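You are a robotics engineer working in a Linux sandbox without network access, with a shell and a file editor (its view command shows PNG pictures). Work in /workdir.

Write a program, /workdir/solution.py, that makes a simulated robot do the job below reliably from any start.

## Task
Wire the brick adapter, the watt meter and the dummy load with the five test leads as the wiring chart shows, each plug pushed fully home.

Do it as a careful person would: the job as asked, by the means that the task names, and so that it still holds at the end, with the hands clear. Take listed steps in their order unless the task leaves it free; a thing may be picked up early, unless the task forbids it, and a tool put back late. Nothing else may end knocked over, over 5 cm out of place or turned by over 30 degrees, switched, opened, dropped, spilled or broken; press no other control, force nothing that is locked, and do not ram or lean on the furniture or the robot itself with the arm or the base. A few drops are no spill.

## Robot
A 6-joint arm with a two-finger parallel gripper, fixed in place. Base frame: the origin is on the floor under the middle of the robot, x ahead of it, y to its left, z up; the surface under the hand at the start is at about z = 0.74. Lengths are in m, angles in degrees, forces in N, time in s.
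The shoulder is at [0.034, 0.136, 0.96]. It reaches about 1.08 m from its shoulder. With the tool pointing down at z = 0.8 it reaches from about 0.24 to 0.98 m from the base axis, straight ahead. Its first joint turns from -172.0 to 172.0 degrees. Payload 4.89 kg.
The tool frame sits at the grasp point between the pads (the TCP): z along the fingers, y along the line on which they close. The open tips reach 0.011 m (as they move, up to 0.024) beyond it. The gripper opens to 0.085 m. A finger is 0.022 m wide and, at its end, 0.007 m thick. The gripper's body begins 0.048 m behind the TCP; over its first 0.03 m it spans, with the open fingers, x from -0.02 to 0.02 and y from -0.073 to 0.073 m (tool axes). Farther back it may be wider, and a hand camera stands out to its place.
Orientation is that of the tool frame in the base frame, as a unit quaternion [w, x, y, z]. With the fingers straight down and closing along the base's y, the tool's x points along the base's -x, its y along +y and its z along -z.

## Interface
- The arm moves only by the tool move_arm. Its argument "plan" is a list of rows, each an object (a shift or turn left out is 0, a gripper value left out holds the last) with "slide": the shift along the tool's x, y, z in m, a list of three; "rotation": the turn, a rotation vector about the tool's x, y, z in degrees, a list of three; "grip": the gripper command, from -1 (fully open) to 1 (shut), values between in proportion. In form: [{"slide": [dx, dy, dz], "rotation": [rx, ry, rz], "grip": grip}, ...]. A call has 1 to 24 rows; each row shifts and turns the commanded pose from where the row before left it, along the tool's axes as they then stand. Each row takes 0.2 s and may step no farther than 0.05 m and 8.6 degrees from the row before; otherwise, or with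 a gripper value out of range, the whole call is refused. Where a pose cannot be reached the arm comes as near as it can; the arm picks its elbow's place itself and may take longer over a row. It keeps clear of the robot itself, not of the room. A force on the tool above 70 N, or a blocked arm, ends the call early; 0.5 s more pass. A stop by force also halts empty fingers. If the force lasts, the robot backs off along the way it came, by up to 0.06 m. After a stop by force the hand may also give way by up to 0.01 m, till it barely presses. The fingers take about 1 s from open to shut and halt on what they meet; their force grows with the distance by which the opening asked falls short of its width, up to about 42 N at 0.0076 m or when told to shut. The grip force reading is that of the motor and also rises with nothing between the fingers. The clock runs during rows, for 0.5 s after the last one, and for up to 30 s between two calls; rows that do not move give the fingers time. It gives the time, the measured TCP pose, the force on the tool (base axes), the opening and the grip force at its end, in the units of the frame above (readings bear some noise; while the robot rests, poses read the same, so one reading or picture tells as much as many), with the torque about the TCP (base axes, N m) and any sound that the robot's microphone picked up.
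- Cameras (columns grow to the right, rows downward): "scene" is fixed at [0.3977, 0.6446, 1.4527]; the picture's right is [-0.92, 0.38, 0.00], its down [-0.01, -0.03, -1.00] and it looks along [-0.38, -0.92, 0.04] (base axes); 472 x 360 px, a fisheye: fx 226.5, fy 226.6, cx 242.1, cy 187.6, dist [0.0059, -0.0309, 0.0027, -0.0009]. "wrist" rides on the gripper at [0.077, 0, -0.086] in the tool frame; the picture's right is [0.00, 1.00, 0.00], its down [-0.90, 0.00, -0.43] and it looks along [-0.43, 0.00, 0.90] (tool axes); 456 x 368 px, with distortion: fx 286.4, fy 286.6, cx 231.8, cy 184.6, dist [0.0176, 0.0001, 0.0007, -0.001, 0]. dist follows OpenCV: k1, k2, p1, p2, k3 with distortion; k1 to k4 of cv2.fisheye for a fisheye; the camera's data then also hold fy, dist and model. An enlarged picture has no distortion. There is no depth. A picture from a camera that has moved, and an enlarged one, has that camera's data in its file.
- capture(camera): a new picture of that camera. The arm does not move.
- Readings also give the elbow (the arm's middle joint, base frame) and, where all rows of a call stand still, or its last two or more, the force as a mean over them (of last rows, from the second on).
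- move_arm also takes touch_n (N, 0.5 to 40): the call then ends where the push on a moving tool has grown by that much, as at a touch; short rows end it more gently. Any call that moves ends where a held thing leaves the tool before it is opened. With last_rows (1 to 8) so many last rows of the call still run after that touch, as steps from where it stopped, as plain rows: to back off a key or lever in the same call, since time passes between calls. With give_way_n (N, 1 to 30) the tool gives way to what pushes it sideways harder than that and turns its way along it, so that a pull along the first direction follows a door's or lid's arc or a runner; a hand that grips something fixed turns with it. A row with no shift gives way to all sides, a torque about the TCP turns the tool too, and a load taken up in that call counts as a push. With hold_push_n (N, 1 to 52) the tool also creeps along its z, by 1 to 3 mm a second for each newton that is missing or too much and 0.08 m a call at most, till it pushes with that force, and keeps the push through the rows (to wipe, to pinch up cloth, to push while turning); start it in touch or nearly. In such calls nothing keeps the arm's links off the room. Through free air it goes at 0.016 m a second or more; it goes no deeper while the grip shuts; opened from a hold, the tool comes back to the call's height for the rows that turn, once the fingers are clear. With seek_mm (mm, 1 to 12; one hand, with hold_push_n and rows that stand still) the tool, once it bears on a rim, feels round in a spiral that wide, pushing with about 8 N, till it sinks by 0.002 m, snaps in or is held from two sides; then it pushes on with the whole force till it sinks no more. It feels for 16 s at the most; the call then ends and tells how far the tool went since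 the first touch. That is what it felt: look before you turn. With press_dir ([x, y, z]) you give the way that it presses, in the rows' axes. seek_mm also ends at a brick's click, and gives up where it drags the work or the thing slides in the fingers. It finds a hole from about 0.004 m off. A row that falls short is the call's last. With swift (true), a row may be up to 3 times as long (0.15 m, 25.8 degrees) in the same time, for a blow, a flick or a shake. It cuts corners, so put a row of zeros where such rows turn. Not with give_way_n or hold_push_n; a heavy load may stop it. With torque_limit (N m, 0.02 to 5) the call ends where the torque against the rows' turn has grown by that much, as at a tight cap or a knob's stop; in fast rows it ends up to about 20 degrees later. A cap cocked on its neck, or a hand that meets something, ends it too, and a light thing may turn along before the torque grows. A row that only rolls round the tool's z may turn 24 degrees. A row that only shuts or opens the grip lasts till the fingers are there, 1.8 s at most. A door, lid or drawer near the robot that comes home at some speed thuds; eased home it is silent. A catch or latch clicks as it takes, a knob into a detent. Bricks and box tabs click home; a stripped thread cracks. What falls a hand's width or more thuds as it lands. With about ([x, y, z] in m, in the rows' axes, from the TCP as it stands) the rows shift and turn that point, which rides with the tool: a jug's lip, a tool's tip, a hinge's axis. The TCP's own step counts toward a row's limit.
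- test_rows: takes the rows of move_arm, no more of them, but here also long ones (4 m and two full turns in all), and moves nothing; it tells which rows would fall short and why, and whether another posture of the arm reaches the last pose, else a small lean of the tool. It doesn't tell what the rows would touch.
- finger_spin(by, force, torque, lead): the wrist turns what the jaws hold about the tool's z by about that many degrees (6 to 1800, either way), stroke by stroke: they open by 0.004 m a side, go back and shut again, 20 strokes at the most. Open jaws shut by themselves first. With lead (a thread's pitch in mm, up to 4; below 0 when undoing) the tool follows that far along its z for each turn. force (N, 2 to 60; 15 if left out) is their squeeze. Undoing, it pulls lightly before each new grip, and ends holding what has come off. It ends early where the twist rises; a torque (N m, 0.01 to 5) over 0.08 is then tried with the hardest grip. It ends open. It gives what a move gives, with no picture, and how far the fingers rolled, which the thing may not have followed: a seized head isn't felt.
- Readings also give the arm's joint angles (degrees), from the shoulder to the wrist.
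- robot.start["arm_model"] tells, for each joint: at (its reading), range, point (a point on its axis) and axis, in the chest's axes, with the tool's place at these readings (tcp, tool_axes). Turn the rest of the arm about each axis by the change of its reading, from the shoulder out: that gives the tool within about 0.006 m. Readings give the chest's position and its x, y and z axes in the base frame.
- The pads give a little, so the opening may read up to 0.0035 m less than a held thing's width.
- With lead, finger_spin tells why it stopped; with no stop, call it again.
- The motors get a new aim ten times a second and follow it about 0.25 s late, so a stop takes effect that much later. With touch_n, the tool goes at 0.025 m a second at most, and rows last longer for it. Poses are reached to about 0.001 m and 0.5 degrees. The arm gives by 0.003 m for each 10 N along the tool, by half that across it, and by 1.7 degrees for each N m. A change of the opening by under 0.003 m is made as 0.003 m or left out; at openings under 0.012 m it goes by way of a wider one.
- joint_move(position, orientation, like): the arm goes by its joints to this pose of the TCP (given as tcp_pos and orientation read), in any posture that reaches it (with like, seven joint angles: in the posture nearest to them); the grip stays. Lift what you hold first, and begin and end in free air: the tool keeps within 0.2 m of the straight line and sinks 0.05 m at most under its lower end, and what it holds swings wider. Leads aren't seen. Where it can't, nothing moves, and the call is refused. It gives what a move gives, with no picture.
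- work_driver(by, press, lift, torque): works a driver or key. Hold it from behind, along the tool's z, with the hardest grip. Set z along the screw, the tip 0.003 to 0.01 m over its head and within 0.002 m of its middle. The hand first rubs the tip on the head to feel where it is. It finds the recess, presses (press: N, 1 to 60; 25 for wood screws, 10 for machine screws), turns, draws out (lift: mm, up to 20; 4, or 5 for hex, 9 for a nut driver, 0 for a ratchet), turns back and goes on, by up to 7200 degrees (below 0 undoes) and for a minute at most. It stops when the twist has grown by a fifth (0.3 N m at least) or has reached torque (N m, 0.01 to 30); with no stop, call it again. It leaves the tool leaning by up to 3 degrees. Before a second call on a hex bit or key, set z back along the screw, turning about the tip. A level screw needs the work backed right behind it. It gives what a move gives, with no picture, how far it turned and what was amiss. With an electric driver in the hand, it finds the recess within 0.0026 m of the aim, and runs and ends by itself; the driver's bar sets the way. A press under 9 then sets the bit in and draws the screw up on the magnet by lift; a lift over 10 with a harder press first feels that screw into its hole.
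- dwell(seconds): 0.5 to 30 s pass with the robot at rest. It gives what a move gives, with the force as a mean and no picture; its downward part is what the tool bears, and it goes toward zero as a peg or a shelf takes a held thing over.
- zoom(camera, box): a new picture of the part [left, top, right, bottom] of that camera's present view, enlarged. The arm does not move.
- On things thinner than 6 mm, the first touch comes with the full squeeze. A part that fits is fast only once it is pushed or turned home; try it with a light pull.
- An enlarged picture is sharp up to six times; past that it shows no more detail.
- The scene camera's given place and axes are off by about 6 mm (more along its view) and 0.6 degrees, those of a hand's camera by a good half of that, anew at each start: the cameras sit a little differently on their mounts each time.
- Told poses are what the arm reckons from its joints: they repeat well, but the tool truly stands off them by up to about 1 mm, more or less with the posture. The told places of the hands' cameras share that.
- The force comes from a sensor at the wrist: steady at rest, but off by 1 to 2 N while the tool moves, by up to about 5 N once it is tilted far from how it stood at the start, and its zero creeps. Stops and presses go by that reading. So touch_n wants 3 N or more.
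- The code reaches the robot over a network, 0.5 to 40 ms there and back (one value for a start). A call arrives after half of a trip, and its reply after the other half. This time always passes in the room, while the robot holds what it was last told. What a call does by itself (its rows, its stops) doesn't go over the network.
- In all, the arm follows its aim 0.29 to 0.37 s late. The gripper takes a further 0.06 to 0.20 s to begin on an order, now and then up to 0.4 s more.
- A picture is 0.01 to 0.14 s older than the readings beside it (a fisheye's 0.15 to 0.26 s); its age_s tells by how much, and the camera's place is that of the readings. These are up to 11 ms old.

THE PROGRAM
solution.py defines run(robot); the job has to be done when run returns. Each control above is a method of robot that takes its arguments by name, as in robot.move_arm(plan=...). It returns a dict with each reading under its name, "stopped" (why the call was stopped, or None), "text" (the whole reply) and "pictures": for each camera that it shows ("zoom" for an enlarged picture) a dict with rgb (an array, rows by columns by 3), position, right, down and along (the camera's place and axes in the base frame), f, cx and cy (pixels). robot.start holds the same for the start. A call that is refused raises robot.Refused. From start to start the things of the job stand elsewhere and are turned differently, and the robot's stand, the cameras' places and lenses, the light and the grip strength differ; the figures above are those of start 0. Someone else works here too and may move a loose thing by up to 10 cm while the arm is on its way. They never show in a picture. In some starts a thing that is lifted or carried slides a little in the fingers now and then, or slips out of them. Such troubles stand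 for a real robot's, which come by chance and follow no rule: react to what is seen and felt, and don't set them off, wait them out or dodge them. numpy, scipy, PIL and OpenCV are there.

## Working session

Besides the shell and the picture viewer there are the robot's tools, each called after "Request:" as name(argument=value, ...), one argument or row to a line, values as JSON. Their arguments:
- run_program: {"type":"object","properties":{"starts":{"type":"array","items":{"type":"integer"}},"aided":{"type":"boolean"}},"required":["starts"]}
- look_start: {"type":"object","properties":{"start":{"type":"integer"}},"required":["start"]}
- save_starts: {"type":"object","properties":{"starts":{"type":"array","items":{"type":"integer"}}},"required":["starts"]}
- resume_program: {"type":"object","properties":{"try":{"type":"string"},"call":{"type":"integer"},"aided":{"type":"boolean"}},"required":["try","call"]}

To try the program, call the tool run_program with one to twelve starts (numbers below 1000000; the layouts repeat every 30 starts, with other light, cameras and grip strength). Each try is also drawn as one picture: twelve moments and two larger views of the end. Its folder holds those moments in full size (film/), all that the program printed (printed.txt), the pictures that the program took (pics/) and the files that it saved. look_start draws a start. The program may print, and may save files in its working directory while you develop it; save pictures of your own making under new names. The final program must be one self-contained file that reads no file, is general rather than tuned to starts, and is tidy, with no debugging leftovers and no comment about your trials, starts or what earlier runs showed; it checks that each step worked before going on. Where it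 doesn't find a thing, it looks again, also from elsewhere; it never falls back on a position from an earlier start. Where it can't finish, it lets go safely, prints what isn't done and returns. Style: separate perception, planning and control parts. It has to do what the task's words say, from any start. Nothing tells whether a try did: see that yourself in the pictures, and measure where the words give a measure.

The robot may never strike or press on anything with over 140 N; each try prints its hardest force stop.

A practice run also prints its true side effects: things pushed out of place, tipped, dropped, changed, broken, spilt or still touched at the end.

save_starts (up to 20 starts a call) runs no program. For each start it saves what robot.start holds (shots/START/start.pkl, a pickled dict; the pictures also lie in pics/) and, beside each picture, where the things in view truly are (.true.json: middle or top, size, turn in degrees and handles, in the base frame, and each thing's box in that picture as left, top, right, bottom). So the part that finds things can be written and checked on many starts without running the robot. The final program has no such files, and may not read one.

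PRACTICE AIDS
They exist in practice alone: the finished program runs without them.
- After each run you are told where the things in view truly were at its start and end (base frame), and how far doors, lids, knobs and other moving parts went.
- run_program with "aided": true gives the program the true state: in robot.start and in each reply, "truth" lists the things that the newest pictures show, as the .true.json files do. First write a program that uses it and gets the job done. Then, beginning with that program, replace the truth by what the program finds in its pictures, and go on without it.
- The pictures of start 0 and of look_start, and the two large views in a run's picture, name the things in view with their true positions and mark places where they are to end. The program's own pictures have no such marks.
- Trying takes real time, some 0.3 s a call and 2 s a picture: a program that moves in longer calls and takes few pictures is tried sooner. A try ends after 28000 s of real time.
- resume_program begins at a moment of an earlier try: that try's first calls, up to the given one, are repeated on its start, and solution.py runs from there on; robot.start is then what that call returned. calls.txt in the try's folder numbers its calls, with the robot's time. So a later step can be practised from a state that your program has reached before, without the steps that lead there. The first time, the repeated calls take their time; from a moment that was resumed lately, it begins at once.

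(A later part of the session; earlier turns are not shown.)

```bash
cd /workdir && cat src/40_job.py
```

```text
class Job:
    """The whole task: look round, then take and seat one plug after another, checking each step."""

    def __init__(self, robot):
        self.robot = robot
        self.arm = Arm(robot)
        self.kinematics = Kinematics(robot.start)
        self.bench = None
        self.gains = np.ones(3, np.float32)
        self.tried = []
        self.trail = []

    # ---- moving about ----

    def rise(self):
        """Takes the open hand up to where nothing stands in its way."""
        table_z = self.bench.table_z if self.bench else NOMINAL_TABLE_Z + 0.1
        pose = self.arm.aim
        if pose.position[2] < table_z + 0.22:
            self.arm.travel(*(self.kinematics.drawn_in(pose.at_height(z))
                              for z in np.linspace(pose.position[2], table_z + 0.27, 4)[1:]))

    def way_to(self, goal):
        """A way through free air to a pose that stays within reach."""
        start = self.arm.aim
        count = 4 + int(np.linalg.norm(goal.angles - start.angles) / 13)
        way = [start.towards(goal, k / count) for k in range(1, count + 1)]
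        return [goal] if self.kinematics.reaches(*way) else [self.kinematics.drawn_in(pose) for pose in way]

    def haul(self, *way, step=0.02):
        """Carries the held plug along a way, and notes it as the way back."""
        self.arm.travel(*way, step=step)
        self.trail += way
        if not self.arm.holding:
            raise Setback("the plug has slipped out of the fingers")

    def view_from(self, pose):
        self.arm.travel(*self.way_to(pose), opening=FULL_OPENING)
        self.arm.settle()

    # ---- looking ----

    def find_instruments(self):
        self.rise()
        targets = [(0.76, 0.05), (0.76, -0.1), (0.72, 0.22), (0.55, 0.05), (0.6, -0.25), (0.55, 0.35)]
        for target in targets:
            target = np.array([*target, NOMINAL_TABLE_Z + 0.05])
            for tilt in (22, 12):
                self.view_from(pose_looking(target, 0.46, 90, tilt))
                view = self.arm.zoom()
                self.gains = grey_balance(view)
                boxes = find_boxes(view, NOMINAL_TABLE_Z, self.gains)
                if len(boxes) == len(BOX_MODELS) and self.measure_instruments(Bench(boxes, NOMINAL_TABLE_Z)):
                    return
                if not boxes:
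                    break
                target[1] = np.mean([box.origin[1] for box in boxes.values()]) - 0.02
        raise Setback("the three instruments were not found")

    def measure_instruments(self, bench):
        """Sights the sockets from several sides, which also shows how the camera sits on the hand."""
        sightings = []
        for distance, azimuth, tilt, offset in ((0.46, 0, 14, 0.0), (0.32, 60, 0, 0.1), (0.32, 110, 35, -0.1),
                                                (0.33, 0, -15, -0.1)):
            self.view_from(pose_looking(bench.point(offset, 0), distance, bench.front + azimuth, tilt))
            for name, box in bench.boxes.items():
                view = self.arm.look_at(box.origin, 0.2)
                for number, place in enumerate(box.sockets()):
                    middle = fit_disc(view, place, self.gains, 0.012) if view.past_fingers(place, 25) else None
                    if middle is not None:
                        sightings.append((view, name, number, view.project(middle)))
        if len(sightings) < 24:
            return False
        mount, boxes, table_z, misfit = calibrate(sightings, bench.boxes)
        log("calibrated", mount * 1000, table_z, misfit * 1000, len(sightings))  # DEBUG
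        if misfit > 0.0006:
            return False
        self.arm.mount, self.bench = mount, Bench(boxes, table_z)
        for name, box in boxes.items():
            view = next(view for view, seen, _, _ in sightings if seen == name)
            box.panel = panel_image(View(view.picture, mount), box)
        return True

    def study_chart(self):
        bench = self.bench
        for offset, swing, tilt in ((0, 0, -40), (-0.1, 0, -45), (0.1, 0, -35), (0, 10, -45), (0, -10, -30)):
            self.view_from(pose_looking(bench.point(offset, -0.17) + 0.1 * UP, 0.48, bench.front + swing, tilt))
            views = self.arm.tiles()
            bench.wiring = read_chart(views, self.gains)
            log("chart", read_chart.votes, bench.wiring); keep("chart", V=views, g=self.gains)  # DEBUG
            if bench.wiring:
                return
        raise Setback("the wiring chart could not be read")

    def survey(self, along, ahead, tilt):
        """Maps the leads from above, and notes where the instruments stand now."""
        bench = self.bench
        self.rise()
        self.view_from(pose_looking(bench.point(along, ahead), 0.46, bench.front, tilt))
        view, tiles = self.arm.zoom(), self.arm.tiles()
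        cv2.imwrite(f"o{SPY.n:04d}.jpg", view.picture["rgb"][:, :, ::-1]); scene("survey", bench.point(0, .08), 75)  # DEBUG
        for name, box in bench.boxes.items():
            if view.past_fingers(box.sockets(), 15).all():
                bench.boxes[name] = track_box(view, box)
        keep("survey", v=view, T=tiles, B=bench.boxes, mount=self.arm.mount, g=self.gains, z=bench.table_z, seated=bench.seated, wiring=bench.wiring)  # DEBUG
        area = np.array([bench.point(along, ahead) for along in (-0.42, 0.42) for ahead in (-0.14, 0.34)])
        bench.leads = LeadMap(tiles, area.min(0), area.max(0), bench.table_z + 0.005, bench.boxes.values(), self.gains)

    def locate_plug(self, colour, plug):
        """A plug's pose in space, from a look at it from either side."""
        side, views = np.cross(UP, plug.axis), []
        side *= np.sign(side @ (self.bench.leads.eye - plug.middle))
        azimuth = np.clip(self.bench.front + wrap(azimuth_of(plug.axis) - self.bench.front), 40, 150)
        for offset in (0.09, -0.09):
            eye = plug.middle + offset * side + 0.38 * UP
            poses = [pose_placing(CAMERA_IN_TOOL, eye, azimuth, tilt) for tilt in range(-20, 46, 5)]
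            poses = [self.kinematics.drawn_in(pose) for pose in poses]
            pitches = [np.degrees(np.arctan2(*(pose.to_tool(plug.middle) - CAMERA_IN_TOOL)[::2])) for pose in poses]
            self.view_from(poses[np.argmin(np.abs(np.array(pitches) + CAMERA_PITCH - 6))])
            views.append(self.arm.look_at(plug.middle + 0.02 * unit(self.bench.leads.eye - plug.middle), 0.12))
        keep("stereo", V=views, c=colour, plug=plug, mount=self.arm.mount, g=self.gains, eye=self.bench.leads.eye)  # DEBUG
        plug, share = fit_plug(views, colour, plug, self.bench.leads.eye - plug.middle, self.gains)
        log("located", colour, plug.middle, round(azimuth_of(plug.axis)), round(np.degrees(np.arcsin(plug.axis[2])), 1), round(share, 2), truth(colour, plug.at(-.013)))  # DEBUG
        if share < 0.45:
            raise Setback(f"the {colour} plug is not where it was seen")
        rim = BODY_RADIUS * np.linalg.norm(plug.axis[:2])
        gap = min(plug.tip[2] - 0.001, *(plug.at([-0.001, -0.028])[:, 2] - rim)) - self.bench.floor_under(plug.middle)
        if gap < 0.002:
            sight = sum(unit(view.origin - plug.middle) for view in views)
            plug = Plug(plug.face - gap * sight / sight[2], plug.axis)
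        return plug

    def measure_held(self, colour, guess):
        """Where the plug sits in the hand now."""
        self.check_hold(colour)
        pose = self.arm.pose
        views = [self.arm.look_at(pose.to_room(guess.at(along)), width).in_frame(pose.position, pose.axes)
                 for along, width in ((-0.014, 0.085), (0.003, 0.042), (-0.032, 0.04))]
        held, share = fit_held_plug(views, guess)
        keep("hand", V=views, c=colour, held=guess, P=pose, mount=self.arm.mount, g=self.gains, truth=truth(colour, pose.to_room(guess.at(-.013))))  # DEBUG
        log("held", (held.tip * 1000).round(2), np.degrees([np.arctan2(held.axis[0], held.axis[2]), held.axis[1]]).round(1), round(share, 2), truth(colour, pose.to_room(held.at(-.013))))  # DEBUG
        return held if share > 0.4 else guess

    def sight_socket(self, socket):
        """Where a socket is, as the camera sees it from the hand's present pose; None if it is not there."""
        place = self.bench.place(socket)
        seen = fit_disc(self.arm.look_at(place, 0.05), place, self.gains, 0.007)
        log("socket", None if seen is None else ((seen - place) * 1000).round(2))  # DEBUG
        return seen

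    # ---- taking a plug ----

    def check_hold(self, colour):
        if not 0.0085 < self.arm.opening < 0.0128:
            raise Setback(f"the fingers do not hold the {colour} plug by its body")

    def take(self, colour, plug, grasp, slack):
        """Closes the fingers on a plug and tells where it should then be in the hand."""
        arm, pose = self.arm, grasp.pose
        above = self.kinematics.drawn_in(pose.shifted(0.16 * UP))
        arm.travel(*self.way_to(above.at_height(self.bench.table_z + 0.25)), opening=PICK_OPENING)
        arm.travel(above, pose.shifted(0.06 * UP), pose.shifted(0.035 * UP), step=0.03)
        view = arm.look_at(plug.middle, 0.1)
        layer = colour_layers(view, self.gains, np.linalg.norm(plug.middle - view.origin), [colour])[colour]
        if view.sample(layer, plug.at(np.linspace(-0.027, -0.003, 13))[None]).mean() < 0.5:
            keep("moved", v=view, c=colour, plug=plug, mount=arm.mount, g=self.gains)  # DEBUG
            raise Setback(f"the {colour} plug has been moved")
        if not arm.move(pose.shifted(0.018 * UP), step=0.005, touch_n=10):
            raise Setback(f"the hand met something on its way to the {colour} plug")
        arm.nudge(pose.shifted(0.016 * UP))
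        if not arm.move(pose.shifted(0.003 * UP), step=0.004, touch_n=5) or not arm.move(
                pose.shifted(-0.0015 * grasp.on_floor * UP), step=0.001, touch_n=3):
            arm.travel(arm.aim.shifted(0.0004 * UP))
        log("down", pose.angles.round(), ((arm.pose.position - pose.position) * 1000).round(1))  # DEBUG
        if arm.pose.position[2] > pose.position[2] + slack:
            raise Setback(f"the fingers met something beside the {colour} plug")
        arm.grip(0.0)
        log("gripped", arm.opening, arm.reading["finger_force"])  # DEBUG
        self.trail = [arm.pose]
        return held_in(arm.pose, plug)

    def shift(self, colour, plug, clutter):
        """Lays a plug that cannot be taken properly where it can."""
        arm, bench = self.arm, self.bench
        plan = plan_shift(bench, self.kinematics, clutter, colour, plug)
        if plan is None:
            raise Setback(f"the hand cannot get at the {colour} plug")
        pinch, goal = plan
        log("SHIFT", pinch.pose.position, pinch.pose.angles.round(), goal.position, goal.angles.round())  # DEBUG
        self.take(colour, plug, pinch, 0.007)
        if arm.opening < 0.002:
            raise Setback(f"the fingers missed the {colour} plug")
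        z = goal.position[2] + 0.04 if bench.is_in_front(plug.middle) else bench.middle[2] + 0.17
        z = max(z, arm.aim.position[2] + 0.03)
        self.haul(self.kinematics.drawn_in(arm.aim.at_height(z)), step=0.015)
        self.haul(*self.way_to(goal.at_height(z)), step=0.015)
        self.set_down(goal)

    def set_down(self, pose):
        if self.arm.move(pose.shifted(0.025 * UP), step=0.015):
            self.arm.move(pose.shifted(0.001 * UP), step=0.003, touch_n=5)
        self.arm.grip(PICK_OPENING)

    def give_up_hold(self):
        """Takes a held plug back the way it came and lays it down there; empty fingers just open."""
        trail, self.trail = self.trail, []
        if self.arm.holding and trail:
            self.arm.move(self.arm.pose.shifted(0.015 * UP), *trail[:0:-1], step=0.02)
            self.set_down(trail[0])
        elif self.arm.opening < PICK_OPENING - 0.004:
            self.arm.grip(PICK_OPENING)

    # ---- seating a plug ----

    def carry(self, colour, plug, held, delivery):
        """Brings a plug upright over its socket."""
        arm, bench, start = self.arm, self.bench, self.arm.aim
        if delivery.hang:
            drawn = start.shifted(-0.12 * heading(start.azimuth)).at_height(bench.table_z + 0.3)
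            self.haul(start.shifted(0.06 * UP), self.kinematics.drawn_in(drawn), step=0.025)
            self.haul(*self.way_to(delivery.hang.shifted(0.05 * UP)), step=0.025)
            self.haul(delivery.hang, step=0.015)
            arm.settle(1.0)
            scene("hang", delivery.hang.position - .2 * UP, 75)  # DEBUG
            self.haul(delivery.hang.shifted(-0.06 * UP))
        else:
            inward = unit((bench.anchor(colour) - start.position) * [1, 1, 0])
            z = bench.middle[2] + (0.09 if bench.is_in_front(plug.middle) else 0.18)
            self.haul(start.shifted(0.04 * UP), self.kinematics.drawn_in(start.shifted(0.02 * inward).at_height(z)))
        home = upright_pose(held, bench.place(delivery.socket), delivery.azimuth)
        self.haul(*self.way_to(home.shifted(0.07 * UP + 0.03 * heading(delivery.azimuth))), home.shifted(0.06 * UP))
        arm.settle()
        scene("hover", home.position, 55)  # DEBUG

    def line_up(self, colour, held, socket, azimuth):
        """Looks at the plug and at its socket; gives the plug in the hand and the pose in which
        the tip of its pin is in the mouth of the socket."""
        held, place = self.measure_held(colour, held), self.sight_socket(socket)
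        if place is None:
            return held, None
        mouth = upright_pose(held, place + PIN_LENGTH * UP, azimuth)
        if not -60 < mouth.tilt < -15 or not self.kinematics.reaches(mouth):
            raise Setback(f"the {colour} plug has turned in the fingers")
        return held, mouth

    def enter(self, colour, held, socket, azimuth):
        """Feels the pin into the socket; gives the pose at its mouth and the free hand's force reading."""
        arm = self.arm
        held, mouth = self.line_up(colour, held, socket, azimuth)
        if mouth is None:
            raise Setback(f"{self.bench.label(socket)} is not where it was seen")
        arm.travel(mouth.shifted(0.035 * UP), step=0.01)
        for offset in ((-0.4, 0), (-1.4, 0), (0.6, 0), (-0.4, 0.9), (-0.4, -0.9), (-2.5, 0), (1.7, 0)):
            arm.travel(mouth.shifted(0.008 * UP), step=0.008)
            arm.settle()
            free = arm.force
            held, seen = self.line_up(colour, held, socket, azimuth)
            mouth = seen or mouth
            target = mouth.shifted(0.001 * turn(UP, azimuth) @ [*offset, 0])
            arm.nudge(target.shifted(0.002 * UP))
            for _ in range(8):
                error, push = target.position - arm.pose.position, arm.force - free
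                log("  feel", (-error * 1000).round(1), push)  # DEBUG
                if error[2] > 0.0045:
                    log("entered", offset)  # DEBUG
                    return mouth, free
                if push[2] > 9:
                    break
                aside = 0.6 * error if push[2] < 2 and error[2] < 0.001 else 0.00015 * push
                arm.travel(arm.aim.shifted([*aside[:2], -0.0022]), step=0.0012)
            log("missed", offset, (-error * 1000).round(1)); keep("touch", v=arm.look_at(mouth.to_room(held.tip), .03), S=mouth.to_room(held.tip), P=arm.pose, held=held, mount=arm.mount, g=self.gains)  # DEBUG
        raise Setback(f"the {colour} plug did not find the hole of {self.bench.label(socket)}")

    def push_down(self, free, limit, lowest):
        """Pushes down, yielding sideways, till the plug snaps in, the push reaches a limit or the
        hand a height; then eases off and lets go. True if the plug snapped in."""
        arm, since_snap = self.arm, 0
        for _ in range(18):
            push = arm.force - free
            log("  push", round((arm.pose.position[2] - lowest) * 1000, 1), push)  # DEBUG
            if since_snap > 2 or push[2] > limit or arm.pose.position[2] < lowest:
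                break
            arm.move(arm.aim.shifted([*(0.00012 * push[:2]), -0.003]), step=0.002)
            if since_snap or "snap" in arm.reading.get("heard", ""):
                since_snap += 1
        self.trail = []
        arm.move(arm.pose.shifted(-0.0025 * UP), step=0.004)
        arm.grip(PICK_OPENING - 0.002)
        arm.move(arm.aim.shifted(-0.035 * arm.aim.axes[:, 2]), step=0.012)
        return since_snap > 0

    def press_shoulder(self, colour, socket, gap):
        """Shuts the fingers on a standing plug's sleeve and bears on its body, where they cannot slide."""
        arm, azimuth = self.arm, self.bench.boxes[socket[0]].yaw + 90
        shoulder = self.bench.place(socket) + (gap + BODY_LENGTH) * UP
        pose = pose_placing(PAD_CORNER * UP, shoulder + 0.004 * UP, azimuth, -18)
        arm.travel(*self.way_to(pose.shifted(0.015 * UP + 0.03 * heading(azimuth))), step=0.02, opening=PICK_OPENING)
        arm.travel(pose, step=0.005, touch_n=12)
        arm.grip(0.0)
        arm.settle()
        log("SHOULDER", gap, arm.opening)  # DEBUG
        if not arm.holding:
            del self.bench.seated[socket]
            raise Setback(f"the {colour} plug has come out of {self.bench.label(socket)}")
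        return self.push_down(arm.force, 50, pose.position[2] - gap - 0.01)

    def inspect(self, colour, socket):
        """How far a plug stands above its panel; None if it is not seen there."""
        place = self.bench.place(socket)
        view = self.arm.look_at(place + 0.018 * UP, 0.085)
        seen = fit_disc(view, place, self.gains)
        gap = seat_gap(view, place if seen is None else seen, colour, self.gains)
        log("GAP", colour, socket, gap, seen is not None, truth(colour, place + .013 * UP)); keep("seated", v=view, c=colour, S=place, mount=self.arm.mount, g=self.gains)  # DEBUG
        return gap

    def push_home(self, colour, socket, mouth, free):
        arm = self.arm
        snapped = self.push_down(free, 32, mouth.position[2] - PIN_LENGTH - 0.0015)
        self.bench.seated[socket] = colour
        gap = self.inspect(colour, socket)
        if not snapped:
            self.press_shoulder(colour, socket, max(gap or 0.005, 0.003))
        elif gap is not None and gap > 0.001:
            self.press_shoulder(colour, socket, gap)
        arm.move(self.kinematics.drawn_in(arm.aim.shifted(0.05 * UP + 0.045 * heading(arm.aim.azimuth))), step=0.02)

    # ---- the job ----

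    def find_plug(self):
        """Looks from one place after another till a plug that is still to go in is in sight."""
        for viewpoint in ((0, 0.02, 14), (0.1, 0.05, 0), (-0.12, 0.05, 0), (0, -0.08, 18), (0, 0.14, 20)):
            self.survey(*viewpoint)
            choice = choose_plug(self.bench, self.kinematics, self.tried)
            if choice:
                return choice
        raise Setback("no loose plug is in sight")

    def seat_next(self):
        colour, plug = self.find_plug()
        self.tried.append((colour, plug.middle))
        clutter = self.bench.leads.clutter(colour)
        plug = self.locate_plug(colour, plug)
        grasp = plan_grasp(self.bench, self.kinematics, clutter, plug)
        if grasp is None:
            self.shift(colour, plug, clutter)
            return
        delivery = plan_delivery(self.bench, self.kinematics, clutter, held_in(grasp.pose, plug), colour)
        if delivery is None:
            raise Setback(f"no socket for the {colour} lead is within reach")
        held = self.take(colour, plug, grasp, 0.0035)
        self.check_hold(colour)
        self.carry(colour, plug, held, delivery)
        mouth, free = self.enter(colour, held, delivery.socket, delivery.azimuth)
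        self.push_home(colour, delivery.socket, mouth, free)

    def check_all(self):
        """Looks at every plug from the front, and presses home any that stands proud."""
        self.survey(0, 0.02, 14)
        for name, box in self.bench.boxes.items():
            self.view_from(pose_looking(box.origin, 0.3, box.yaw + 90, -24))
            gaps = {socket: self.inspect(colour, socket) for socket, colour in self.bench.seated.items()
                    if socket[0] == name}
            for socket, gap in gaps.items():
                if gap is not None and gap > 0.002:
                    self.press_shoulder(self.bench.seated[socket], socket, gap)
                    self.arm.travel(*self.way_to(pose_looking(box.origin, 0.3, box.yaw + 90, -24)), step=0.02)

    def wire_up(self):
        setbacks = 0
        for _ in range(40):
            try:
                if not lead_order(self.bench):
                    self.check_all()
                    return
                self.seat_next()
                setbacks = 0
            except Setback as setback:
                log("SETBACK", setback)  # DEBUG
                setbacks += 1
                if setbacks == 7:
                    raise
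                self.give_up_hold()
        raise Setback("too many tries were needed")

    def unfinished(self):
        if self.bench is None or self.bench.wiring is None:
            return ["no lead is plugged in"]
        return [f"the {colour} lead is not in {self.bench.label(socket)}"
                for colour in self.bench.wiring for socket in self.bench.open_sockets(colour)]

    def run(self):
        try:
            self.find_instruments()
            self.study_chart()
            self.wire_up()
            print("All five leads are plugged in as the chart shows.")
        except Setback as setback:
            print(f"Stopped, since {setback}. Not done: {'; '.join(self.unfinished()) or 'the last check'}.")
        with contextlib.suppress(Setback):
            self.give_up_hold()
            self.rise()


def run(robot):
    Job(robot).run()
```

```bash
cd /workdir && cat src/21_plan.py
```

```text
PICK_OPENING = 0.022
GRIP_ALONG = -0.0215
PAD_CORNER = np.array([-0.011, 0.0, 0.024])
HANG_TILT, HANG_OFFSET, HANG_LENGTH = 20.0, 0.075, 0.29


@dataclass
class Bench:
    """What the robot knows of the work place."""
    boxes: dict
    table_z: float
    wiring: dict = None
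    seated: dict = field(default_factory=dict)
    leads: LeadMap = None

    def __post_init__(self):
        """Notes the middle of the row of instruments, and the azimuth of the way from there to the front."""
        places = np.array([box.origin for box in self.boxes.values()])
        self.middle = places.mean(0)
        across = np.linalg.svd((places - self.middle)[:, :2])[2][1]
        facing = sum(heading(box.yaw + 90)[:2] for box in self.boxes.values())
        self.front = azimuth_of(across * np.sign(across @ facing)) % 360

    def point(self, along, ahead):
        """The point at the panels' height so far along the row and so far in front of it."""
        return self.middle + along * heading(self.front - 90) + ahead * heading(self.front)

    def is_in_front(self, point):
        return (point - self.middle) @ heading(self.front) > 0.035 and self.floor_under(point) == self.table_z

    def place(self, socket):
        return self.boxes[socket[0]].sockets()[socket[1]]

    def label(self, socket):
        return f"{self.boxes[socket[0]].model.labels[socket[1]]} of the {socket[0]}"

    def open_sockets(self, colour):
        return [socket for socket in self.wiring[colour] if socket not in self.seated]

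    def anchor(self, colour):
        """Where a lead is plugged in already, if anywhere."""
        return next((self.place(socket) for socket in self.wiring[colour] if socket in self.seated), None)

    def floor_under(self, point):
        tops = [box.origin[2] for box in self.boxes.values()
                if box.distance([*point[:2], self.table_z]) < 0 and point[2] > box.origin[2]]
        return max(tops + [self.table_z])

    def clearance(self, points, radii=0.0, apart_from=None):
        """The least distance of points or balls from the instruments, the leaning chart, and the
        seated plugs with the stiff first bit of their cables."""
        gaps = [box.distance(points) for box in self.boxes.values()]
        for socket in self.seated:
            if socket != apart_from:
                offset = points - self.place(socket)
                offset[:, 2] -= np.clip(offset[:, 2], 0, TAIL_LENGTH + 0.012)
                gaps.append(np.linalg.norm(offset, axis=1) - BODY_RADIUS)
        ahead, height = (points - self.middle) @ heading(self.front) + CHART_BEHIND, points[:, 2] - self.table_z
        sine, cosine = np.sin(np.radians(CHART_LEAN)), np.cos(np.radians(CHART_LEAN))
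        gaps.append(np.maximum(ahead * cosine + height * sine, height - CHART_HEIGHT))
        return float((np.min(gaps, 0) - radii).min())


@dataclass
class Grasp:
    pose: Pose
    on_floor: bool
    cost: float


def grasp_at(bench, plug, slant, roll):
    """The hand's pose on a plug with its fingers at a slant to the plug's axis, as deep as the
    floor allows; and how far the pads then reach past the axis."""
    over = turn(plug.axis, roll) @ unit(UP - plug.axis * plug.axis[2] + 1e-6 * heading(bench.front))
    sine, cosine = np.sin(np.radians(slant)), np.cos(np.radians(slant))
    x, z = sine * plug.axis + cosine * over, cosine * plug.axis - sine * over
    square = slant > 80
    pose = pose_placing(PAD_CORNER * [not square, 1, 1], plug.at(-0.015 if square else GRIP_ALONG) - 0.007 * over,
                        *angles_of(np.column_stack([x, np.cross(z, x), z])))
    lowest = pose.to_room(hand_points(PICK_OPENING))[:, 2].min()
    rise = max(0.0, bench.floor_under(plug.middle) - lowest) / max(over[2], 0.05)
    return pose.shifted(rise * over), 0.007 - rise


def held_in(pose, plug):
    """Where a plug is in the tool frame once the fingers have closed on it at a pose."""
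    return Plug(pose.to_tool(plug.face) * [1, 0, 1], unit(plug.axis @ pose.axes * [1, 0, 1]))


def arm_room(bench, kinematics, pose):
    """How far the forearm and the wrist keep from everything at a pose; below zero if it is out of reach."""
    joints = kinematics.joints_for(pose)
    return -1.0 if joints is None else bench.clearance(*kinematics.links(joints))


def wind_wrist(bench, kinematics, pose):
    """The pose with the wrist wound so that the arm can come down to it; None if it cannot."""
    for azimuth in (pose.azimuth % 360, pose.azimuth % 360 + 360):
        wound = Pose(pose.position, azimuth, pose.tilt, pose.lean)
        if azimuth < 400 and arm_room(bench, kinematics, wound) > 0.003 and kinematics.reaches(wound.shifted(0.06 * UP)):
            return wound
    return None


def hand_is_clear(bench, pose, floor):
    points = pose.to_room(hand_points(PICK_OPENING))
    points[:, 2] = np.maximum(points[:, 2], floor + 0.004)
    return bench.clearance(points) > 0.003


def finger_room(bench, clutter, pose, floor):
    """How far the low parts of the open fingers, and what they sweep in shutting, keep from other leads."""
    reach = PICK_OPENING / 2 + 0.007
    points = pose.to_room(list(itertools.product(np.linspace(-0.011, 0.011, 9), np.linspace(-reach, reach, 15),
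                                                 0.024 - np.arange(0, 0.016, 0.003))))
    points = points[points[:, 2] < floor + 0.007]
    return bench.leads.lookup(clutter, points).min() if len(points) else 0.05


def plan_grasp(bench, kinematics, clutter, plug):
    """A grasp that leaves the pin free and lets the wrist stand the plug upright; None if there is none."""
    floor, steep, best = bench.floor_under(plug.middle), plug.axis[2] < -0.3, None
    rolls = (0, 8, -8, 20, -20, 40, -40, 70, -70) if steep else (0, 7, -7)
    options = itertools.product((40, 46, 52), rolls, (0, 6, -6, 11, -11))
    for cost, slant, roll, skew in sorted((s - 40 + abs(r) + 2 * abs(k), s, r, k) for s, r, k in options):
        if best and best.cost <= cost:
            break
        axis = turn(UP, skew) @ plug.axis
        pose, depth = grasp_at(bench, Plug(plug.at(GRIP_ALONG) - GRIP_ALONG * axis, axis), slant, roll)
        if depth < 0.0035 or abs(pose.lean) > 35 or not hand_is_clear(bench, pose, floor):
            continue
        room = finger_room(bench, clutter, pose, floor)
        pose = wind_wrist(bench, kinematics, pose) if room > 0.001 else None
        if pose:
            cost += 2000 * max(0.0, 0.005 - room) + 500 * max(0.0, 0.025 - arm_room(bench, kinematics, pose))
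            if not best or cost < best.cost:
                best = Grasp(pose, depth < 0.007, cost)
    return best


def lying_plug(bench, middle, azimuth):
    axis = heading(azimuth)
    return Plug(np.array([*middle[:2], bench.table_z + BODY_RADIUS]) + axis * BODY_LENGTH / 2, axis)


def spot_worth(bench, kinematics, clutter, plug):
    """How good a spot is for a plug to lie at and be taken from; None if it will not do."""
    inside = bench.leads.lookup(bench.leads.mat_depth, plug.middle)
    if inside < 0.035:
        return None
    pose, _ = grasp_at(bench, plug, 46, 0)
    pose.azimuth %= 360
    hand, arm = bench.clearance(pose.to_room(hand_points(PICK_OPENING))), arm_room(bench, kinematics, pose)
    if hand < 0.006 or arm < -0.01:
        return None
    free = bench.leads.lookup(clutter, plug.at(GRIP_ALONG))
    return np.minimum([inside, hand, arm, free], [0.06, 0.03, 0.05, 0.04]) @ [300, 400, 500, 300]


def plan_pinches(bench, kinematics, clutter, plug):
    """Holds that are good enough to draw a plug away from what crowds it, the better ones first."""
    floor, pinches = bench.floor_under(plug.middle), []
    for roll, slant, flip in itertools.product((0, 10, -10, 18, -18, 26, -26), (90, 65, 45, 115), (False, True)):
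        pose, depth = grasp_at(bench, plug, slant, roll)
        if flip:
            pose = Pose(pose.position, pose.azimuth + 180, -pose.tilt, -pose.lean)
        pose = wind_wrist(bench, kinematics, pose) if depth > -0.001 and hand_is_clear(bench, pose, floor) else None
        if pose:
            crowded = finger_room(bench, clutter, pose, floor) < 0.001
            pinches.append(Grasp(pose, depth < 0.007, abs(roll) + 15 * crowded))
        if len(pinches) == 6:
            break
    return sorted(pinches, key=lambda pinch: pinch.cost)


def plan_shift(bench, kinematics, clutter, colour, plug):
    """A pinch on a plug, and the pose that sets it down where it can be taken properly; None if there is none."""
    anchor, level = bench.anchor(colour), unit(plug.axis * [1, 1, 0])
    root = plug.middle - 0.25 * level if anchor is None else anchor
    pinches, spots = plan_pinches(bench, kinematics, clutter, plug), []
    for along, ahead in itertools.product(np.arange(-0.36, 0.37, 0.02), np.arange(0.08, 0.25, 0.02)):
        place = bench.point(along, ahead)
        reach, way = np.linalg.norm((place - root)[:2]), np.linalg.norm((place - plug.middle)[:2])
        if anchor is None:
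            fitting = reach > 0.23 and way < (0.14 if bench.is_in_front(plug.middle) else 0.3)
        else:
            fitting = 0.215 < reach < 0.26
        if pinches and fitting and way > 0.02:
            spot = lying_plug(bench, place, azimuth_of(place - root))
            worth = spot_worth(bench, kinematics, clutter, spot)
            if worth is not None:
                spots.append((worth - 60 * way, spot))
    flatten = turn(np.cross(level, UP), -np.degrees(np.arcsin(plug.axis[2])))
    for (_, spot), pinch in itertools.product(sorted(spots, key=lambda item: -item[0])[:20], pinches):
        azimuth, tilt, lean = angles_of(turn(UP, azimuth_of(spot.axis) - azimuth_of(level)) @ flatten @ pinch.pose.axes)
        azimuth = pinch.pose.azimuth + wrap(azimuth - pinch.pose.azimuth)
        pose = pose_placing(pinch.pose.to_tool(plug.middle), spot.middle, azimuth, tilt, lean)
        if (arm_room(bench, kinematics, pose) > 0.003 and kinematics.reaches(pose.shifted(0.06 * UP))
                and hand_is_clear(bench, pose, bench.table_z)):
            return pinch, pose
    return None


def upright_pose(held, place, azimuth):
    """The pose in which a held plug stands upright with its front face at a place."""
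    return pose_placing(held.tip, place - PIN_LENGTH * UP, azimuth, -np.degrees(np.arctan2(held.axis[0], held.axis[2])))


def insertion_azimuths(bench, kinematics, held, socket):
    """The sides from which the hand can work at a socket, each with the room that it has there."""
    found = {}
    for azimuth in bench.boxes[socket[0]].yaw + 90 + np.arange(-60, 81, 10):
        pose = upright_pose(held, bench.place(socket), azimuth)
        points = pose.to_room(hand_points(PICK_OPENING))
        points[:, 2] = np.maximum(points[:, 2], bench.place(socket)[2] + 0.01)
        room = bench.clearance(points, apart_from=socket)
        among_cables = any(np.linalg.norm((pose.to_room(CAMERA_IN_TOOL) - bench.place(other))[:2]) < 0.07
                           for other in bench.seated)
        if (room > 0.001 and not among_cables and arm_room(bench, kinematics, pose) > 0.01
                and kinematics.reaches(pose.shifted(0.07 * UP + 0.03 * heading(azimuth)))):
            found[azimuth] = min(room, 0.006)
    return found


@dataclass
class Delivery:
    """Where a plug goes and from which side. A lead's first plug goes by way of a pose from which
    the hanging lead is let down, so that its other plug comes to lie in the open."""
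    socket: tuple
    azimuth: float
    hang: Pose = None


def plan_second_end(bench, kinematics, held, colour):
    """Works from the roomiest side, and from as near the front as may be."""
    socket, = bench.open_sockets(colour)
    sides = insertion_azimuths(bench, kinematics, held, socket)
    if not sides:
        return None
    return Delivery(socket, max(sides, key=lambda azimuth: 5000 * sides[azimuth] - abs(azimuth - bench.front)))


def plan_first_end(bench, kinematics, clutter, held, colour):
    """The cable arches away from the hand, so the free plug is landed off to the hand's side, and
    comes to point between the two ways."""
    @functools.cache
    def landing(socket, way, pointing):
        spot = lying_plug(bench, bench.place(socket) + 0.215 * heading(way), pointing)
        return spot, spot_worth(bench, kinematics, clutter, spot)

    options = []
    for socket in bench.wiring[colour]:
        sides = insertion_azimuths(bench, kinematics, held, socket)
        for way, (azimuth, room) in itertools.product(bench.front + np.arange(-64, 65, 8), sides.items()):
            if 40 < abs(azimuth - way) < 120:
                spot, worth = landing(socket, way, round(way + 0.42 * (azimuth - way), -1))
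                if worth is not None:
                    worth += 1000 * room - 0.1 * abs(abs(azimuth - way) - 75) - 0.03 * abs(azimuth - bench.front)
                    options.append((worth, socket, azimuth, spot))
    for _, socket, azimuth, spot in sorted(options, key=lambda option: -option[0]):
        over = spot.face + HANG_OFFSET * heading(azimuth) + (HANG_LENGTH + 0.03) * UP
        hang = pose_placing(held.face, over, azimuth, upright_pose(held, over, azimuth).tilt + HANG_TILT)
        if kinematics.reaches(hang):
            log("first end", socket, round(azimuth), spot.middle[:2], round(azimuth_of(spot.middle - bench.place(socket))), round(azimuth_of(spot.axis)), round(_))  # DEBUG
            return Delivery(socket, azimuth, hang)
    return None


def plan_delivery(bench, kinematics, clutter, held, colour):
    if bench.anchor(colour) is None:
        return plan_first_end(bench, kinematics, clutter, held, colour)
    return plan_second_end(bench, kinematics, held, colour)


def lead_order(bench):
    """The unfinished leads: a half-plugged one first, then short spans before those that arch over
    them, and far sockets before the near ones that the hand has to reach across."""
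    def rank(colour):
        a, b = (bench.place(socket) for socket in bench.wiring[colour])
        return len(bench.open_sockets(colour)), np.linalg.norm(a - b) - 0.5 * np.linalg.norm((a + b)[:2] / 2)

    return sorted((colour for colour in bench.wiring if bench.open_sockets(colour)), key=rank)


def loose_plugs(bench, colour):
    """The plugs of a colour on the map, apart from any that stands in a socket."""
    def is_seated(plug):
        sight = unit(bench.leads.eye - plug.middle)
        return any(np.linalg.norm(np.cross(bench.place(socket) + 0.015 * UP - plug.middle, sight)) < 0.016
                   for socket, seated in bench.seated.items() if seated == colour)

    plugs = [plug for plug in bench.leads.plugs(colour) if not is_seated(plug)]
    log(colour, [(p.middle[:2].round(3).tolist(), round(azimuth_of(p.axis)), round(p.score, 2)) for p in plugs])  # DEBUG
    return plugs


def choose_plug(bench, kinematics, tried):
    """The colour and the plug to take next, given those tried in vain; None if no plug is in sight."""
    options = []
    for rank, colour in enumerate(lead_order(bench)):
        clutter, wanted = bench.leads.clutter(colour), len(bench.open_sockets(colour))
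        for number, plug in enumerate(loose_plugs(bench, colour)):
            lying = lying_plug(bench, plug.middle, azimuth_of(plug.axis))
            grasp = plan_grasp(bench, kinematics, clutter, lying)
            if grasp:
                cost = grasp.cost + 0.08 * abs(grasp.pose.azimuth - 150)
            else:
                shift = plan_shift(bench, kinematics, clutter, colour, lying)
                cost = 60 + (shift[0].cost if shift else 70)
            repeats = sum(other == colour and np.linalg.norm(place - plug.middle) < 0.04 for other, place in tried)
            options.append((cost + 15 * rank + 100 * wanted + 150 * (number >= wanted) + 45 * repeats, colour, plug))
        if options and min(option[0] for option in options) < 215 + 15 * rank:
            break
    return min(options, key=lambda option: option[0])[1:] if options else None
```

```bash
cd /workdir && cat src/10_view.py src/11_boxes.py src/12_leads.py
```

```text
# ======================================================================================
# Perception
# ======================================================================================

class View:
    """An undistorted picture of the hand camera, with the mounting error taken out."""

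    def __init__(self, picture, mount=np.zeros(7)):
        self.picture = picture
        self.rgb = np.asarray(picture["rgb"], np.float32)
        told = np.column_stack([picture["right"], picture["down"], picture["along"]])
        self.origin = np.asarray(picture["position"]) + told @ mount[:3]
        self.axes = told @ Rotation.from_rotvec(mount[3:6]).as_matrix()
        self.f = picture["f"] * (1.0 + mount[6])
        self.centre = np.array([picture["cx"], picture["cy"]])

    def in_frame(self, position, axes):
        """The same view, placed in another frame."""
        view = copy.copy(self)
        view.origin, view.axes = (self.origin - position) @ axes, axes.T @ self.axes
        return view

    def project(self, points):
        local = (np.asarray(points) - self.origin) @ self.axes
        return self.centre + self.f * local[..., :2] / np.maximum(local[..., 2:], 1e-4)

    def rays(self, pixels):
        flat = (np.asarray(pixels, float) - self.centre) / self.f
        return np.concatenate([flat, np.ones_like(flat[..., :1])], -1) @ self.axes.T

    def on_plane(self, pixels, z):
        rays = self.rays(pixels)
        return self.origin + rays * (z - self.origin[2]) / np.minimum(rays[..., 2:], -1e-3)

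    def shows(self, points, margin=0):
        pixels = self.project(points)
        size = np.array(self.rgb.shape[1::-1])
        return np.all((pixels >= margin) & (pixels <= size - 1 - margin), -1)

    def past_fingers(self, points, margin=0):
        """Whether points are in the picture and not behind the open fingers."""
        x, y = np.moveaxis((self.project(points) - self.centre) / self.f, -1, 0)
        return self.shows(points, margin) & ((y < 0.11) | (np.abs(x) < 0.28))

    def sample(self, image, points, outside=0.0):
        """The values of an image of this view's size at a 2-D array of points in the room."""
        pixels = np.clip(self.project(points), -1e4, 1e4).astype(np.float32)
        return cv2.remap(image, pixels, None, cv2.INTER_LINEAR,
                         borderMode=cv2.BORDER_CONSTANT, borderValue=(outside,) * 4)


def plane_grid(low, high, z, cell):
    """Points on a level plane: rows run along y and columns along x."""
    x, y = np.meshgrid(np.arange(low[0], high[0], cell), np.arange(low[1], high[1], cell))
    return np.stack([x, y, np.full_like(x, z)], -1)


def ring_kernel(inner, outer):
    n = int(np.ceil(outer))
    r = np.hypot(*np.mgrid[-n:n + 1, -n:n + 1])
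    kernel = ((r >= inner) & (r <= outer)).astype(np.float32)
    return kernel / kernel.sum()


def chroma(rgb):
    """Logarithms of red and of blue over green."""
    log = np.log(np.asarray(rgb, np.float32) + 6.0)
    return log[..., 0] - log[..., 1], log[..., 2] - log[..., 1]


def grey_balance(view):
    """Channel gains that make the commonest pale colour in the view neutral."""
    rgb = cv2.blur(view.rgb, (5, 5)).reshape(-1, 3)
    rgb = rgb[rgb.mean(1) > 0.6 * np.median(rgb)]
    u, v = chroma(rgb)
    count, u_edges, v_edges = np.histogram2d(u, v, 40, [[-0.22, 0.22], [-0.26, 0.26]])
    i, j = np.unravel_index(np.argmax(ndimage.gaussian_filter(count, 1.5)), count.shape)
    return np.exp([-u_edges[i:i + 2].mean(), 0.0, -v_edges[j:j + 2].mean()]).astype(np.float32)


# ---- instruments and their sockets ---------------------------------------------------

@dataclass
class Box:
    model: BoxModel
    origin: np.ndarray
    yaw: float
    panel: np.ndarray = None

    def to_room(self, local):
        return self.origin + np.asarray(local) @ turn(UP, self.yaw).T

    def sockets(self):
        n = len(self.model.discs)
        return self.origin + np.outer((np.arange(n) - (n - 1) / 2) * self.model.pitch, heading(self.yaw))

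    def corners(self, margin=0.0):
        m = self.model
        return self.to_room(list(itertools.product(
            (-m.half_length - margin, m.half_length + margin),
            (-m.back - margin, m.front + margin), (-m.height, 0.0))))

    def distance(self, points):
        """Signed distance from the case."""
        m = self.model
        p = (np.asarray(points) - self.origin) @ turn(UP, self.yaw)
        gap = np.stack([np.abs(p[..., 0]) - m.half_length,
                        np.maximum(p[..., 1] - m.front, -m.back - p[..., 1]), p[..., 2]], -1)
        return np.linalg.norm(np.maximum(gap, 0), axis=-1) + np.minimum(gap.max(-1), 0)


def box_through(model, sockets):
    sockets = np.asarray(sockets)
    along = (np.arange(len(sockets)) - (len(sockets) - 1) / 2) @ sockets
    return Box(model, sockets.mean(0), azimuth_of(along))


def disc_colour(rgb):
    u, v = chroma(rgb)
    return "red" if u > 0.45 else "green" if u + v < -0.45 else "black"


def find_discs(view, z, gains):
    """Socket-sized dark discs on white, in the plane at z: (place, colour) pairs."""
    cell = 0.001
    height, width = view.rgb.shape[:2]
    span = view.on_plane([[0, 0], [width, 0], [0, height], [width, height]], z)
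    span = np.clip(span, view.origin - 0.5, view.origin + 0.5)
    grid = plane_grid(span.min(0), span.max(0), z, cell)
    rgb = view.sample(view.rgb, grid) * gains
    pale = cv2.GaussianBlur(rgb.min(2), (0, 0), 0.8)
    inner = ring_kernel(5.0, 7.0)
    palest_inside = cv2.dilate(pale, (inner > 0).astype(np.uint8))
    darkest_around = cv2.erode(pale, (ring_kernel(11.0, 12.2) > 0).astype(np.uint8))
    score = cv2.GaussianBlur((darkest_around - palest_inside) / (darkest_around + palest_inside + 10), (0, 0), 0.7)
    inside = cv2.filter2D(rgb, -1, inner)
    return [(grid[i, j], disc_colour(inside[i, j]))
            for i, j in np.argwhere((score > 0.1) & (score == ndimage.maximum_filter(score, 15)))]


def find_boxes(view, table_z, gains):
    """The instruments in a view from above, told apart by their rows of coloured sockets."""
    discs = find_discs(view, table_z + BOX_MODELS[0].height, gains)
    found = {}
    for model in BOX_MODELS:
        places = np.array([place for place, _ in discs])
        n = len(model.discs)
        for a, b in itertools.permutations(range(len(discs)), 2):
            if abs(np.linalg.norm(places[b] - places[a]) / (model.pitch * (n - 1)) - 1) > 0.1:
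                continue
            row = places[a] + np.outer(np.arange(-1, n + 1) / (n - 1), places[b] - places[a])
            miss, nearest = cKDTree(places).query(row)
            if miss[1:-1].max() > 0.003 or miss[[0, -1]].min() < 0.008:
                continue
            box = box_through(model, places[nearest[1:-1]])
            if tuple(discs[k][1] for k in nearest[1:-1]) == model.discs and has_rim(view, box, gains):
                found[model.name] = box
                discs = [disc for k, disc in enumerate(discs) if k not in nearest[1:-1]]
                break
    return found


def has_rim(view, box, gains):
    """Whether the white panel ends, at both ends of the row, where this instrument's does."""
    half = box.model.half_length
    for side in (-1, 1):
        strip = plane_grid((half - 0.012, -0.012), (half + 0.003, 0.008), 0.0, 0.001) * [side, 1, 1]
        profile = (view.sample(view.rgb, box.to_room(strip)) * gains).min(2).mean(0)
        if profile[6:].min() >= 0.7 * profile[:5].max() or not view.past_fingers(box.to_room(strip)).all():
            return False
    return True


def fit_disc(view, guess, gains, reach=0.004, radius=DISC_RADIUS):
    """The middle of a socket's disc near a guess, in the guess's plane; part of it may be hidden."""
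    angles = np.radians(np.arange(0, 360, 5))
    spokes = np.column_stack([np.cos(angles), np.sin(angles), 0 * angles])
    pale = cv2.GaussianBlur(view.rgb * gains, (0, 0), 0.8).min(2)
    centres = plane_grid(guess - reach, guess + reach, guess[2], 0.0005).reshape(-1, 1, 3)
    outside = view.sample(pale, centres + (radius + 0.001) * spokes)
    inside = view.sample(pale, centres + (radius - 0.001) * spokes)
    centre = centres[np.argmax(np.clip((outside - inside) / (outside + inside + 10), 0, 0.4).mean(1)), 0]
    radii = radius + np.linspace(-0.002, 0.002, 41)
    for _ in range(2):
        profiles = view.sample(pale, centre + radii[None, :, None] * spokes[:, None])
        dark, light = profiles[:, :6].mean(1), profiles[:, -6:].mean(1)
        good = (light > 1.35 * dark + 4) & (light > 0.65 * np.percentile(light, 80))
        if good.sum() < 24:
            return None
        share = np.clip((profiles[good] - dark[good, None]) / (light - dark)[good, None], 0, 1)
        edge = radii[-1] - (np.clip(2.5 * share - 0.75, 0, 1).sum(1) - 0.5) * (radii[1] - radii[0])

        def misfit(x):
            return np.append(edge - radius - x[2] - spokes[good, :2] @ x[:2], 2 * x[2]) * 1000

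        fit = optimize.least_squares(misfit, np.zeros(3), loss="cauchy", f_scale=0.15, x_scale=0.001)
        if np.sum(np.abs(fit.fun) < 0.4) < 24:
            return None
        centre = centre + [fit.x[0], fit.x[1], 0.0]
    fit_disc.last = (fit.x[2], np.median(np.abs(fit.fun)), good.sum())  # DEBUG
    return centre


def calibrate(sightings, boxes):
    """The camera's mounting error, the boxes' places and the table's height that best explain
    sightings of sockets, each (view, box name, socket number, pixel), and the misfit left."""
    spread = np.array([0.004] * 3 + [0.008] * 3 + [0.004])
    bare = {id(view): {**view.picture, "rgb": 0} for view, *_ in sightings}

    def placed(x):
        return {name: Box(box.model, np.array([p[0], p[1], x[7] + box.model.height]), np.degrees(p[2]))
                for (name, box), p in zip(boxes.items(), x[8:].reshape(-1, 3))}

    def misfit(x):
        views = {key: View(picture, x[:7]) for key, picture in bare.items()}
        sockets = {name: box.sockets() for name, box in placed(x).items()}
        errors = [x[:7] / spread]
        for seen, name, number, pixel in sightings:
            view, place = views[id(seen)], sockets[name][number]
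            errors.append((view.project(place) - pixel) / view.f * np.linalg.norm(place - view.origin) / 0.0005)
        return np.concatenate(errors)

    table_z = np.mean([box.origin[2] - box.model.height for box in boxes.values()])
    start = np.hstack([np.zeros(7), table_z] + [[*box.origin[:2], np.radians(box.yaw)] for box in boxes.values()])
    fit = optimize.least_squares(misfit, start, loss="soft_l1", f_scale=2.0, x_scale=0.001)
    return fit.x[:7], placed(fit.x), fit.x[7], 0.0005 * np.sqrt(np.mean(fit.fun[7:] ** 2))


def panel_image(view, box, margin=0.0):
    """The front part of a panel as seen from straight above, at a millimetre a pixel."""
    m = box.model
    grid = plane_grid((-m.half_length - margin, -0.0401 - margin),
                      (m.half_length + margin, m.front + margin), 0.0, 0.001)
    return cv2.GaussianBlur(np.log(view.sample(view.rgb.min(2), box.to_room(grid), 60.0) + 30), (0, 0), 1.0)


def track_box(view, box):
    """Finds a box again by its panel's print, even with plugs in it."""
    def match(yaw, margin):
        guess = Box(box.model, box.origin, yaw)
        scores = cv2.matchTemplate(panel_image(view, guess, margin), box.panel, cv2.TM_CCOEFF_NORMED)
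        _, score, _, (j, i) = cv2.minMaxLoc(scores)
        return score, yaw, guess.to_room([0.001 * j - margin, 0.001 * i - margin, 0.0]).tolist()

    best = max(match(box.yaw + d, 0.012) for d in np.arange(-4, 4.1, 1.0))
    if best[0] < 0.75:
        farther = max(match(box.yaw + d, 0.12) for d in range(-40, 41, 2))
        log("box", box.model.name, best, farther)  # DEBUG
        best = farther if farther[0] > best[0] + 0.1 else best
    score, yaw, origin = best
    if score < 0.6 or (np.linalg.norm(origin - box.origin) < 0.003 and abs(yaw - box.yaw) < 1.5):
        return box
    log("box MOVED", box.model.name, score, origin - box.origin, yaw - box.yaw)  # DEBUG
    return Box(box.model, np.array(origin), yaw, box.panel)


# ---- leads and plugs -----------------------------------------------------------------

LEAD_CHROMA = {"red": (1.15, -0.1), "orange": (0.68, -1.05), "blue": (-0.52, 0.58), "green": (-0.75, -0.56)}


@dataclass
class Plug:
    """A plug's pose: the middle of its body's front face, and the way that its pin points."""
    face: np.ndarray
    axis: np.ndarray

    def at(self, along):
        return self.face + np.multiply.outer(along, self.axis)

    @property
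    def tip(self):
        return self.at(PIN_LENGTH)

    @property
    def middle(self):
        return self.at(-BODY_LENGTH / 2)


def likeness(rgb, colour, ground):
    """From 0 to 1, how much each pixel looks like a lead of a colour on ground of a given brightness."""
    u, v = chroma(rgb)
    if colour == "black":
        return np.clip(0.5 + 3.5 * (0.55 - rgb.max(-1) / ground), 0, 1) * np.clip(3.0 - 9 * np.hypot(u, v), 0, 1)
    a, b = LEAD_CHROMA[colour]
    along, across = (u * a + v * b) / (a * a + b * b), (v * a - u * b) / (a * a + b * b)
    hue_error = np.abs(np.arctan2(across, along)) - 0.2 * np.clip((rgb.max(-1) - 215) / 20, 0, 1)
    return np.clip(0.5 + 4.0 * (along - 0.52), 0, 1) * np.clip(3.2 - 8 * hue_error, 0, 1)


def colour_layers(view, gains, distance, colours):
    """The likeness to each colour of a view of leads at a distance, with their glints taken out."""
    def disc(width):
        return cv2.getStructuringElement(cv2.MORPH_ELLIPSE, (2 * int(width / 2) + 1,) * 2)

    millimetre = 0.001 * view.f / distance
    rgb = cv2.GaussianBlur(view.rgb * gains, (0, 0), max(0.7, 0.3 * millimetre))
    small = cv2.resize(rgb[..., 1], None, fx=1 / millimetre, fy=1 / millimetre, interpolation=cv2.INTER_AREA)
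    small = cv2.morphologyEx(cv2.medianBlur(small, 5), cv2.MORPH_CLOSE, disc(27))
    ground = cv2.resize(small, rgb.shape[1::-1]) + 1
    return {colour: cv2.morphologyEx(likeness(rgb, colour, ground), cv2.MORPH_CLOSE,
                                     disc((5.0 if colour == "black" else 2.0) * millimetre))
            for colour in colours}


class LeadMap:
    """A map of a level plane that tells, for each colour, where its lead lies."""

    CELL = 0.001

    def __init__(self, views, low, high, z, boxes, gains):
        self.eye = views[0].origin
        self.grid = plane_grid(low, high, z, self.CELL)
        self.seen = np.zeros(self.grid.shape[:2], bool)
        self.mat, self.on_box = np.zeros_like(self.seen), np.zeros_like(self.seen)
        self.layers = {colour: np.zeros(self.seen.shape, np.float32) for colour in COLOURS}
        for view in views:
            self._add(view, boxes, gains)

    def _add(self, view, boxes, gains):
        def covered(solid):
            mask = np.zeros(view.rgb.shape[:2], np.float32)
            cv2.fillConvexPoly(mask, cv2.convexHull(np.clip(view.project(solid), -9e3, 9e3).astype(np.int32)), 1.0)
            return view.sample(mask, self.grid) > 0.5

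        fresh = view.past_fingers(self.grid, 2) & ~self.seen
        distance = (self.grid[0, 0, 2] - view.origin[2]) / view.rays(np.array(view.rgb.shape[1::-1]) / 2)[2]
        for colour, layer in colour_layers(view, gains, distance, COLOURS).items():
            self.layers[colour][fresh] = view.sample(layer, self.grid)[fresh]
        grey = np.hypot(*chroma(cv2.blur(view.rgb * gains, (3, 3))))
        self.mat[fresh] = view.sample(grey, self.grid)[fresh] < 0.11
        for box in boxes:
            case = fresh & covered(box.corners(0.002))
            self.on_box |= case
            self.layers[box.model.case][case & ~covered(box.corners(-0.005)[1::2])] = 0.3
        self.seen |= fresh

    def lookup(self, layer, points):
        index = (np.asarray(points)[..., 1::-1] - self.grid[0, 0, 1::-1]) / self.CELL
        flat = ndimage.map_coordinates(np.asarray(layer, np.float32), index.reshape(-1, 2).T, order=1)
        return flat.reshape(index.shape[:-1])

    def plugs(self, colour):
        """The plug-shaped patches of a colour, best first."""
        layer = self.layers[colour]
        thick = cv2.GaussianBlur(layer, (0, 0), 4.0)
        found = []
        for i, j in np.argwhere((thick > 0.55) & (thick == ndimage.maximum_filter(thick, 13))):
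            found.append(self._match_plug(layer, self.grid[i, j]))
        plugs = []
        for score, plug in sorted(found, key=lambda item: -item[0]):
            if score > (0.8 if self.lookup(self.on_box, plug.middle) else 0.45) and all(np.linalg.norm(plug.middle - other.middle) > 0.02 for other in plugs):
                plugs.append(plug)
                plug.score = score  # DEBUG
        return plugs

    def _match_plug(self, layer, near):
        x, y = np.meshgrid(np.arange(-40, 41), np.abs(np.arange(-11, 12)))
        body = (np.abs(x) <= 14) & (y <= 5)
        tail = (x < -15) & (y <= np.where(x > -24, 3, 2))
        around = ((y >= 8) & (np.abs(x) < 24)) | ((x > 16) & (x < 24) & (y >= 3)) | ((x > 33) & (y <= 4))
        kernel = (0.75 * body / body.sum() + 0.25 * tail / tail.sum() - 0.9 * around / around.sum())
        window = plane_grid((-0.054, -0.016), (0.0545, 0.0165), 0.0, self.CELL)
        best = (-1.0, None)
        for azimuth in range(0, 360, 6):
            points = near + window @ turn(UP, azimuth).T
            index = ((points[..., :2] - self.grid[0, 0, :2]) / self.CELL).astype(np.float32)
            patch = cv2.remap(layer, index, None, cv2.INTER_LINEAR)
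            _, score, _, (j, i) = cv2.minMaxLoc(cv2.matchTemplate(patch, kernel.astype(np.float32), cv2.TM_CCORR))
            if score > best[0]:
                best = (score, Plug(points[i + 11, j + 40 + 15], heading(azimuth)))
        return best

    def clutter(self, colour):
        """For each cell, the distance to the nearest lead of another colour."""
        others = np.max([layer for name, layer in self.layers.items() if name != colour], 0) > 0.5
        others = ndimage.binary_opening(others & ~self.on_box, np.ones((3, 3)))
        return cv2.distanceTransform((~others).astype(np.uint8), cv2.DIST_L2, 5) * self.CELL

    def mat_depth(self):
        """For each cell, how far inside the work mat it lies."""
        labels, _ = ndimage.label(ndimage.binary_opening(self.mat, np.ones((5, 5))))
        areas = np.bincount(labels.ravel())
        inside = np.zeros(labels.shape, np.uint8)
        cells = np.argwhere((labels > 0) & (areas[labels] > 4000))
        if len(cells):
            cv2.fillConvexPoly(inside, cv2.convexHull(cells[:, ::-1].astype(np.int32)), 1)
        return cv2.distanceTransform(np.pad(inside, 1), cv2.DIST_L2, 5)[1:-1, 1:-1] * self.CELL
```

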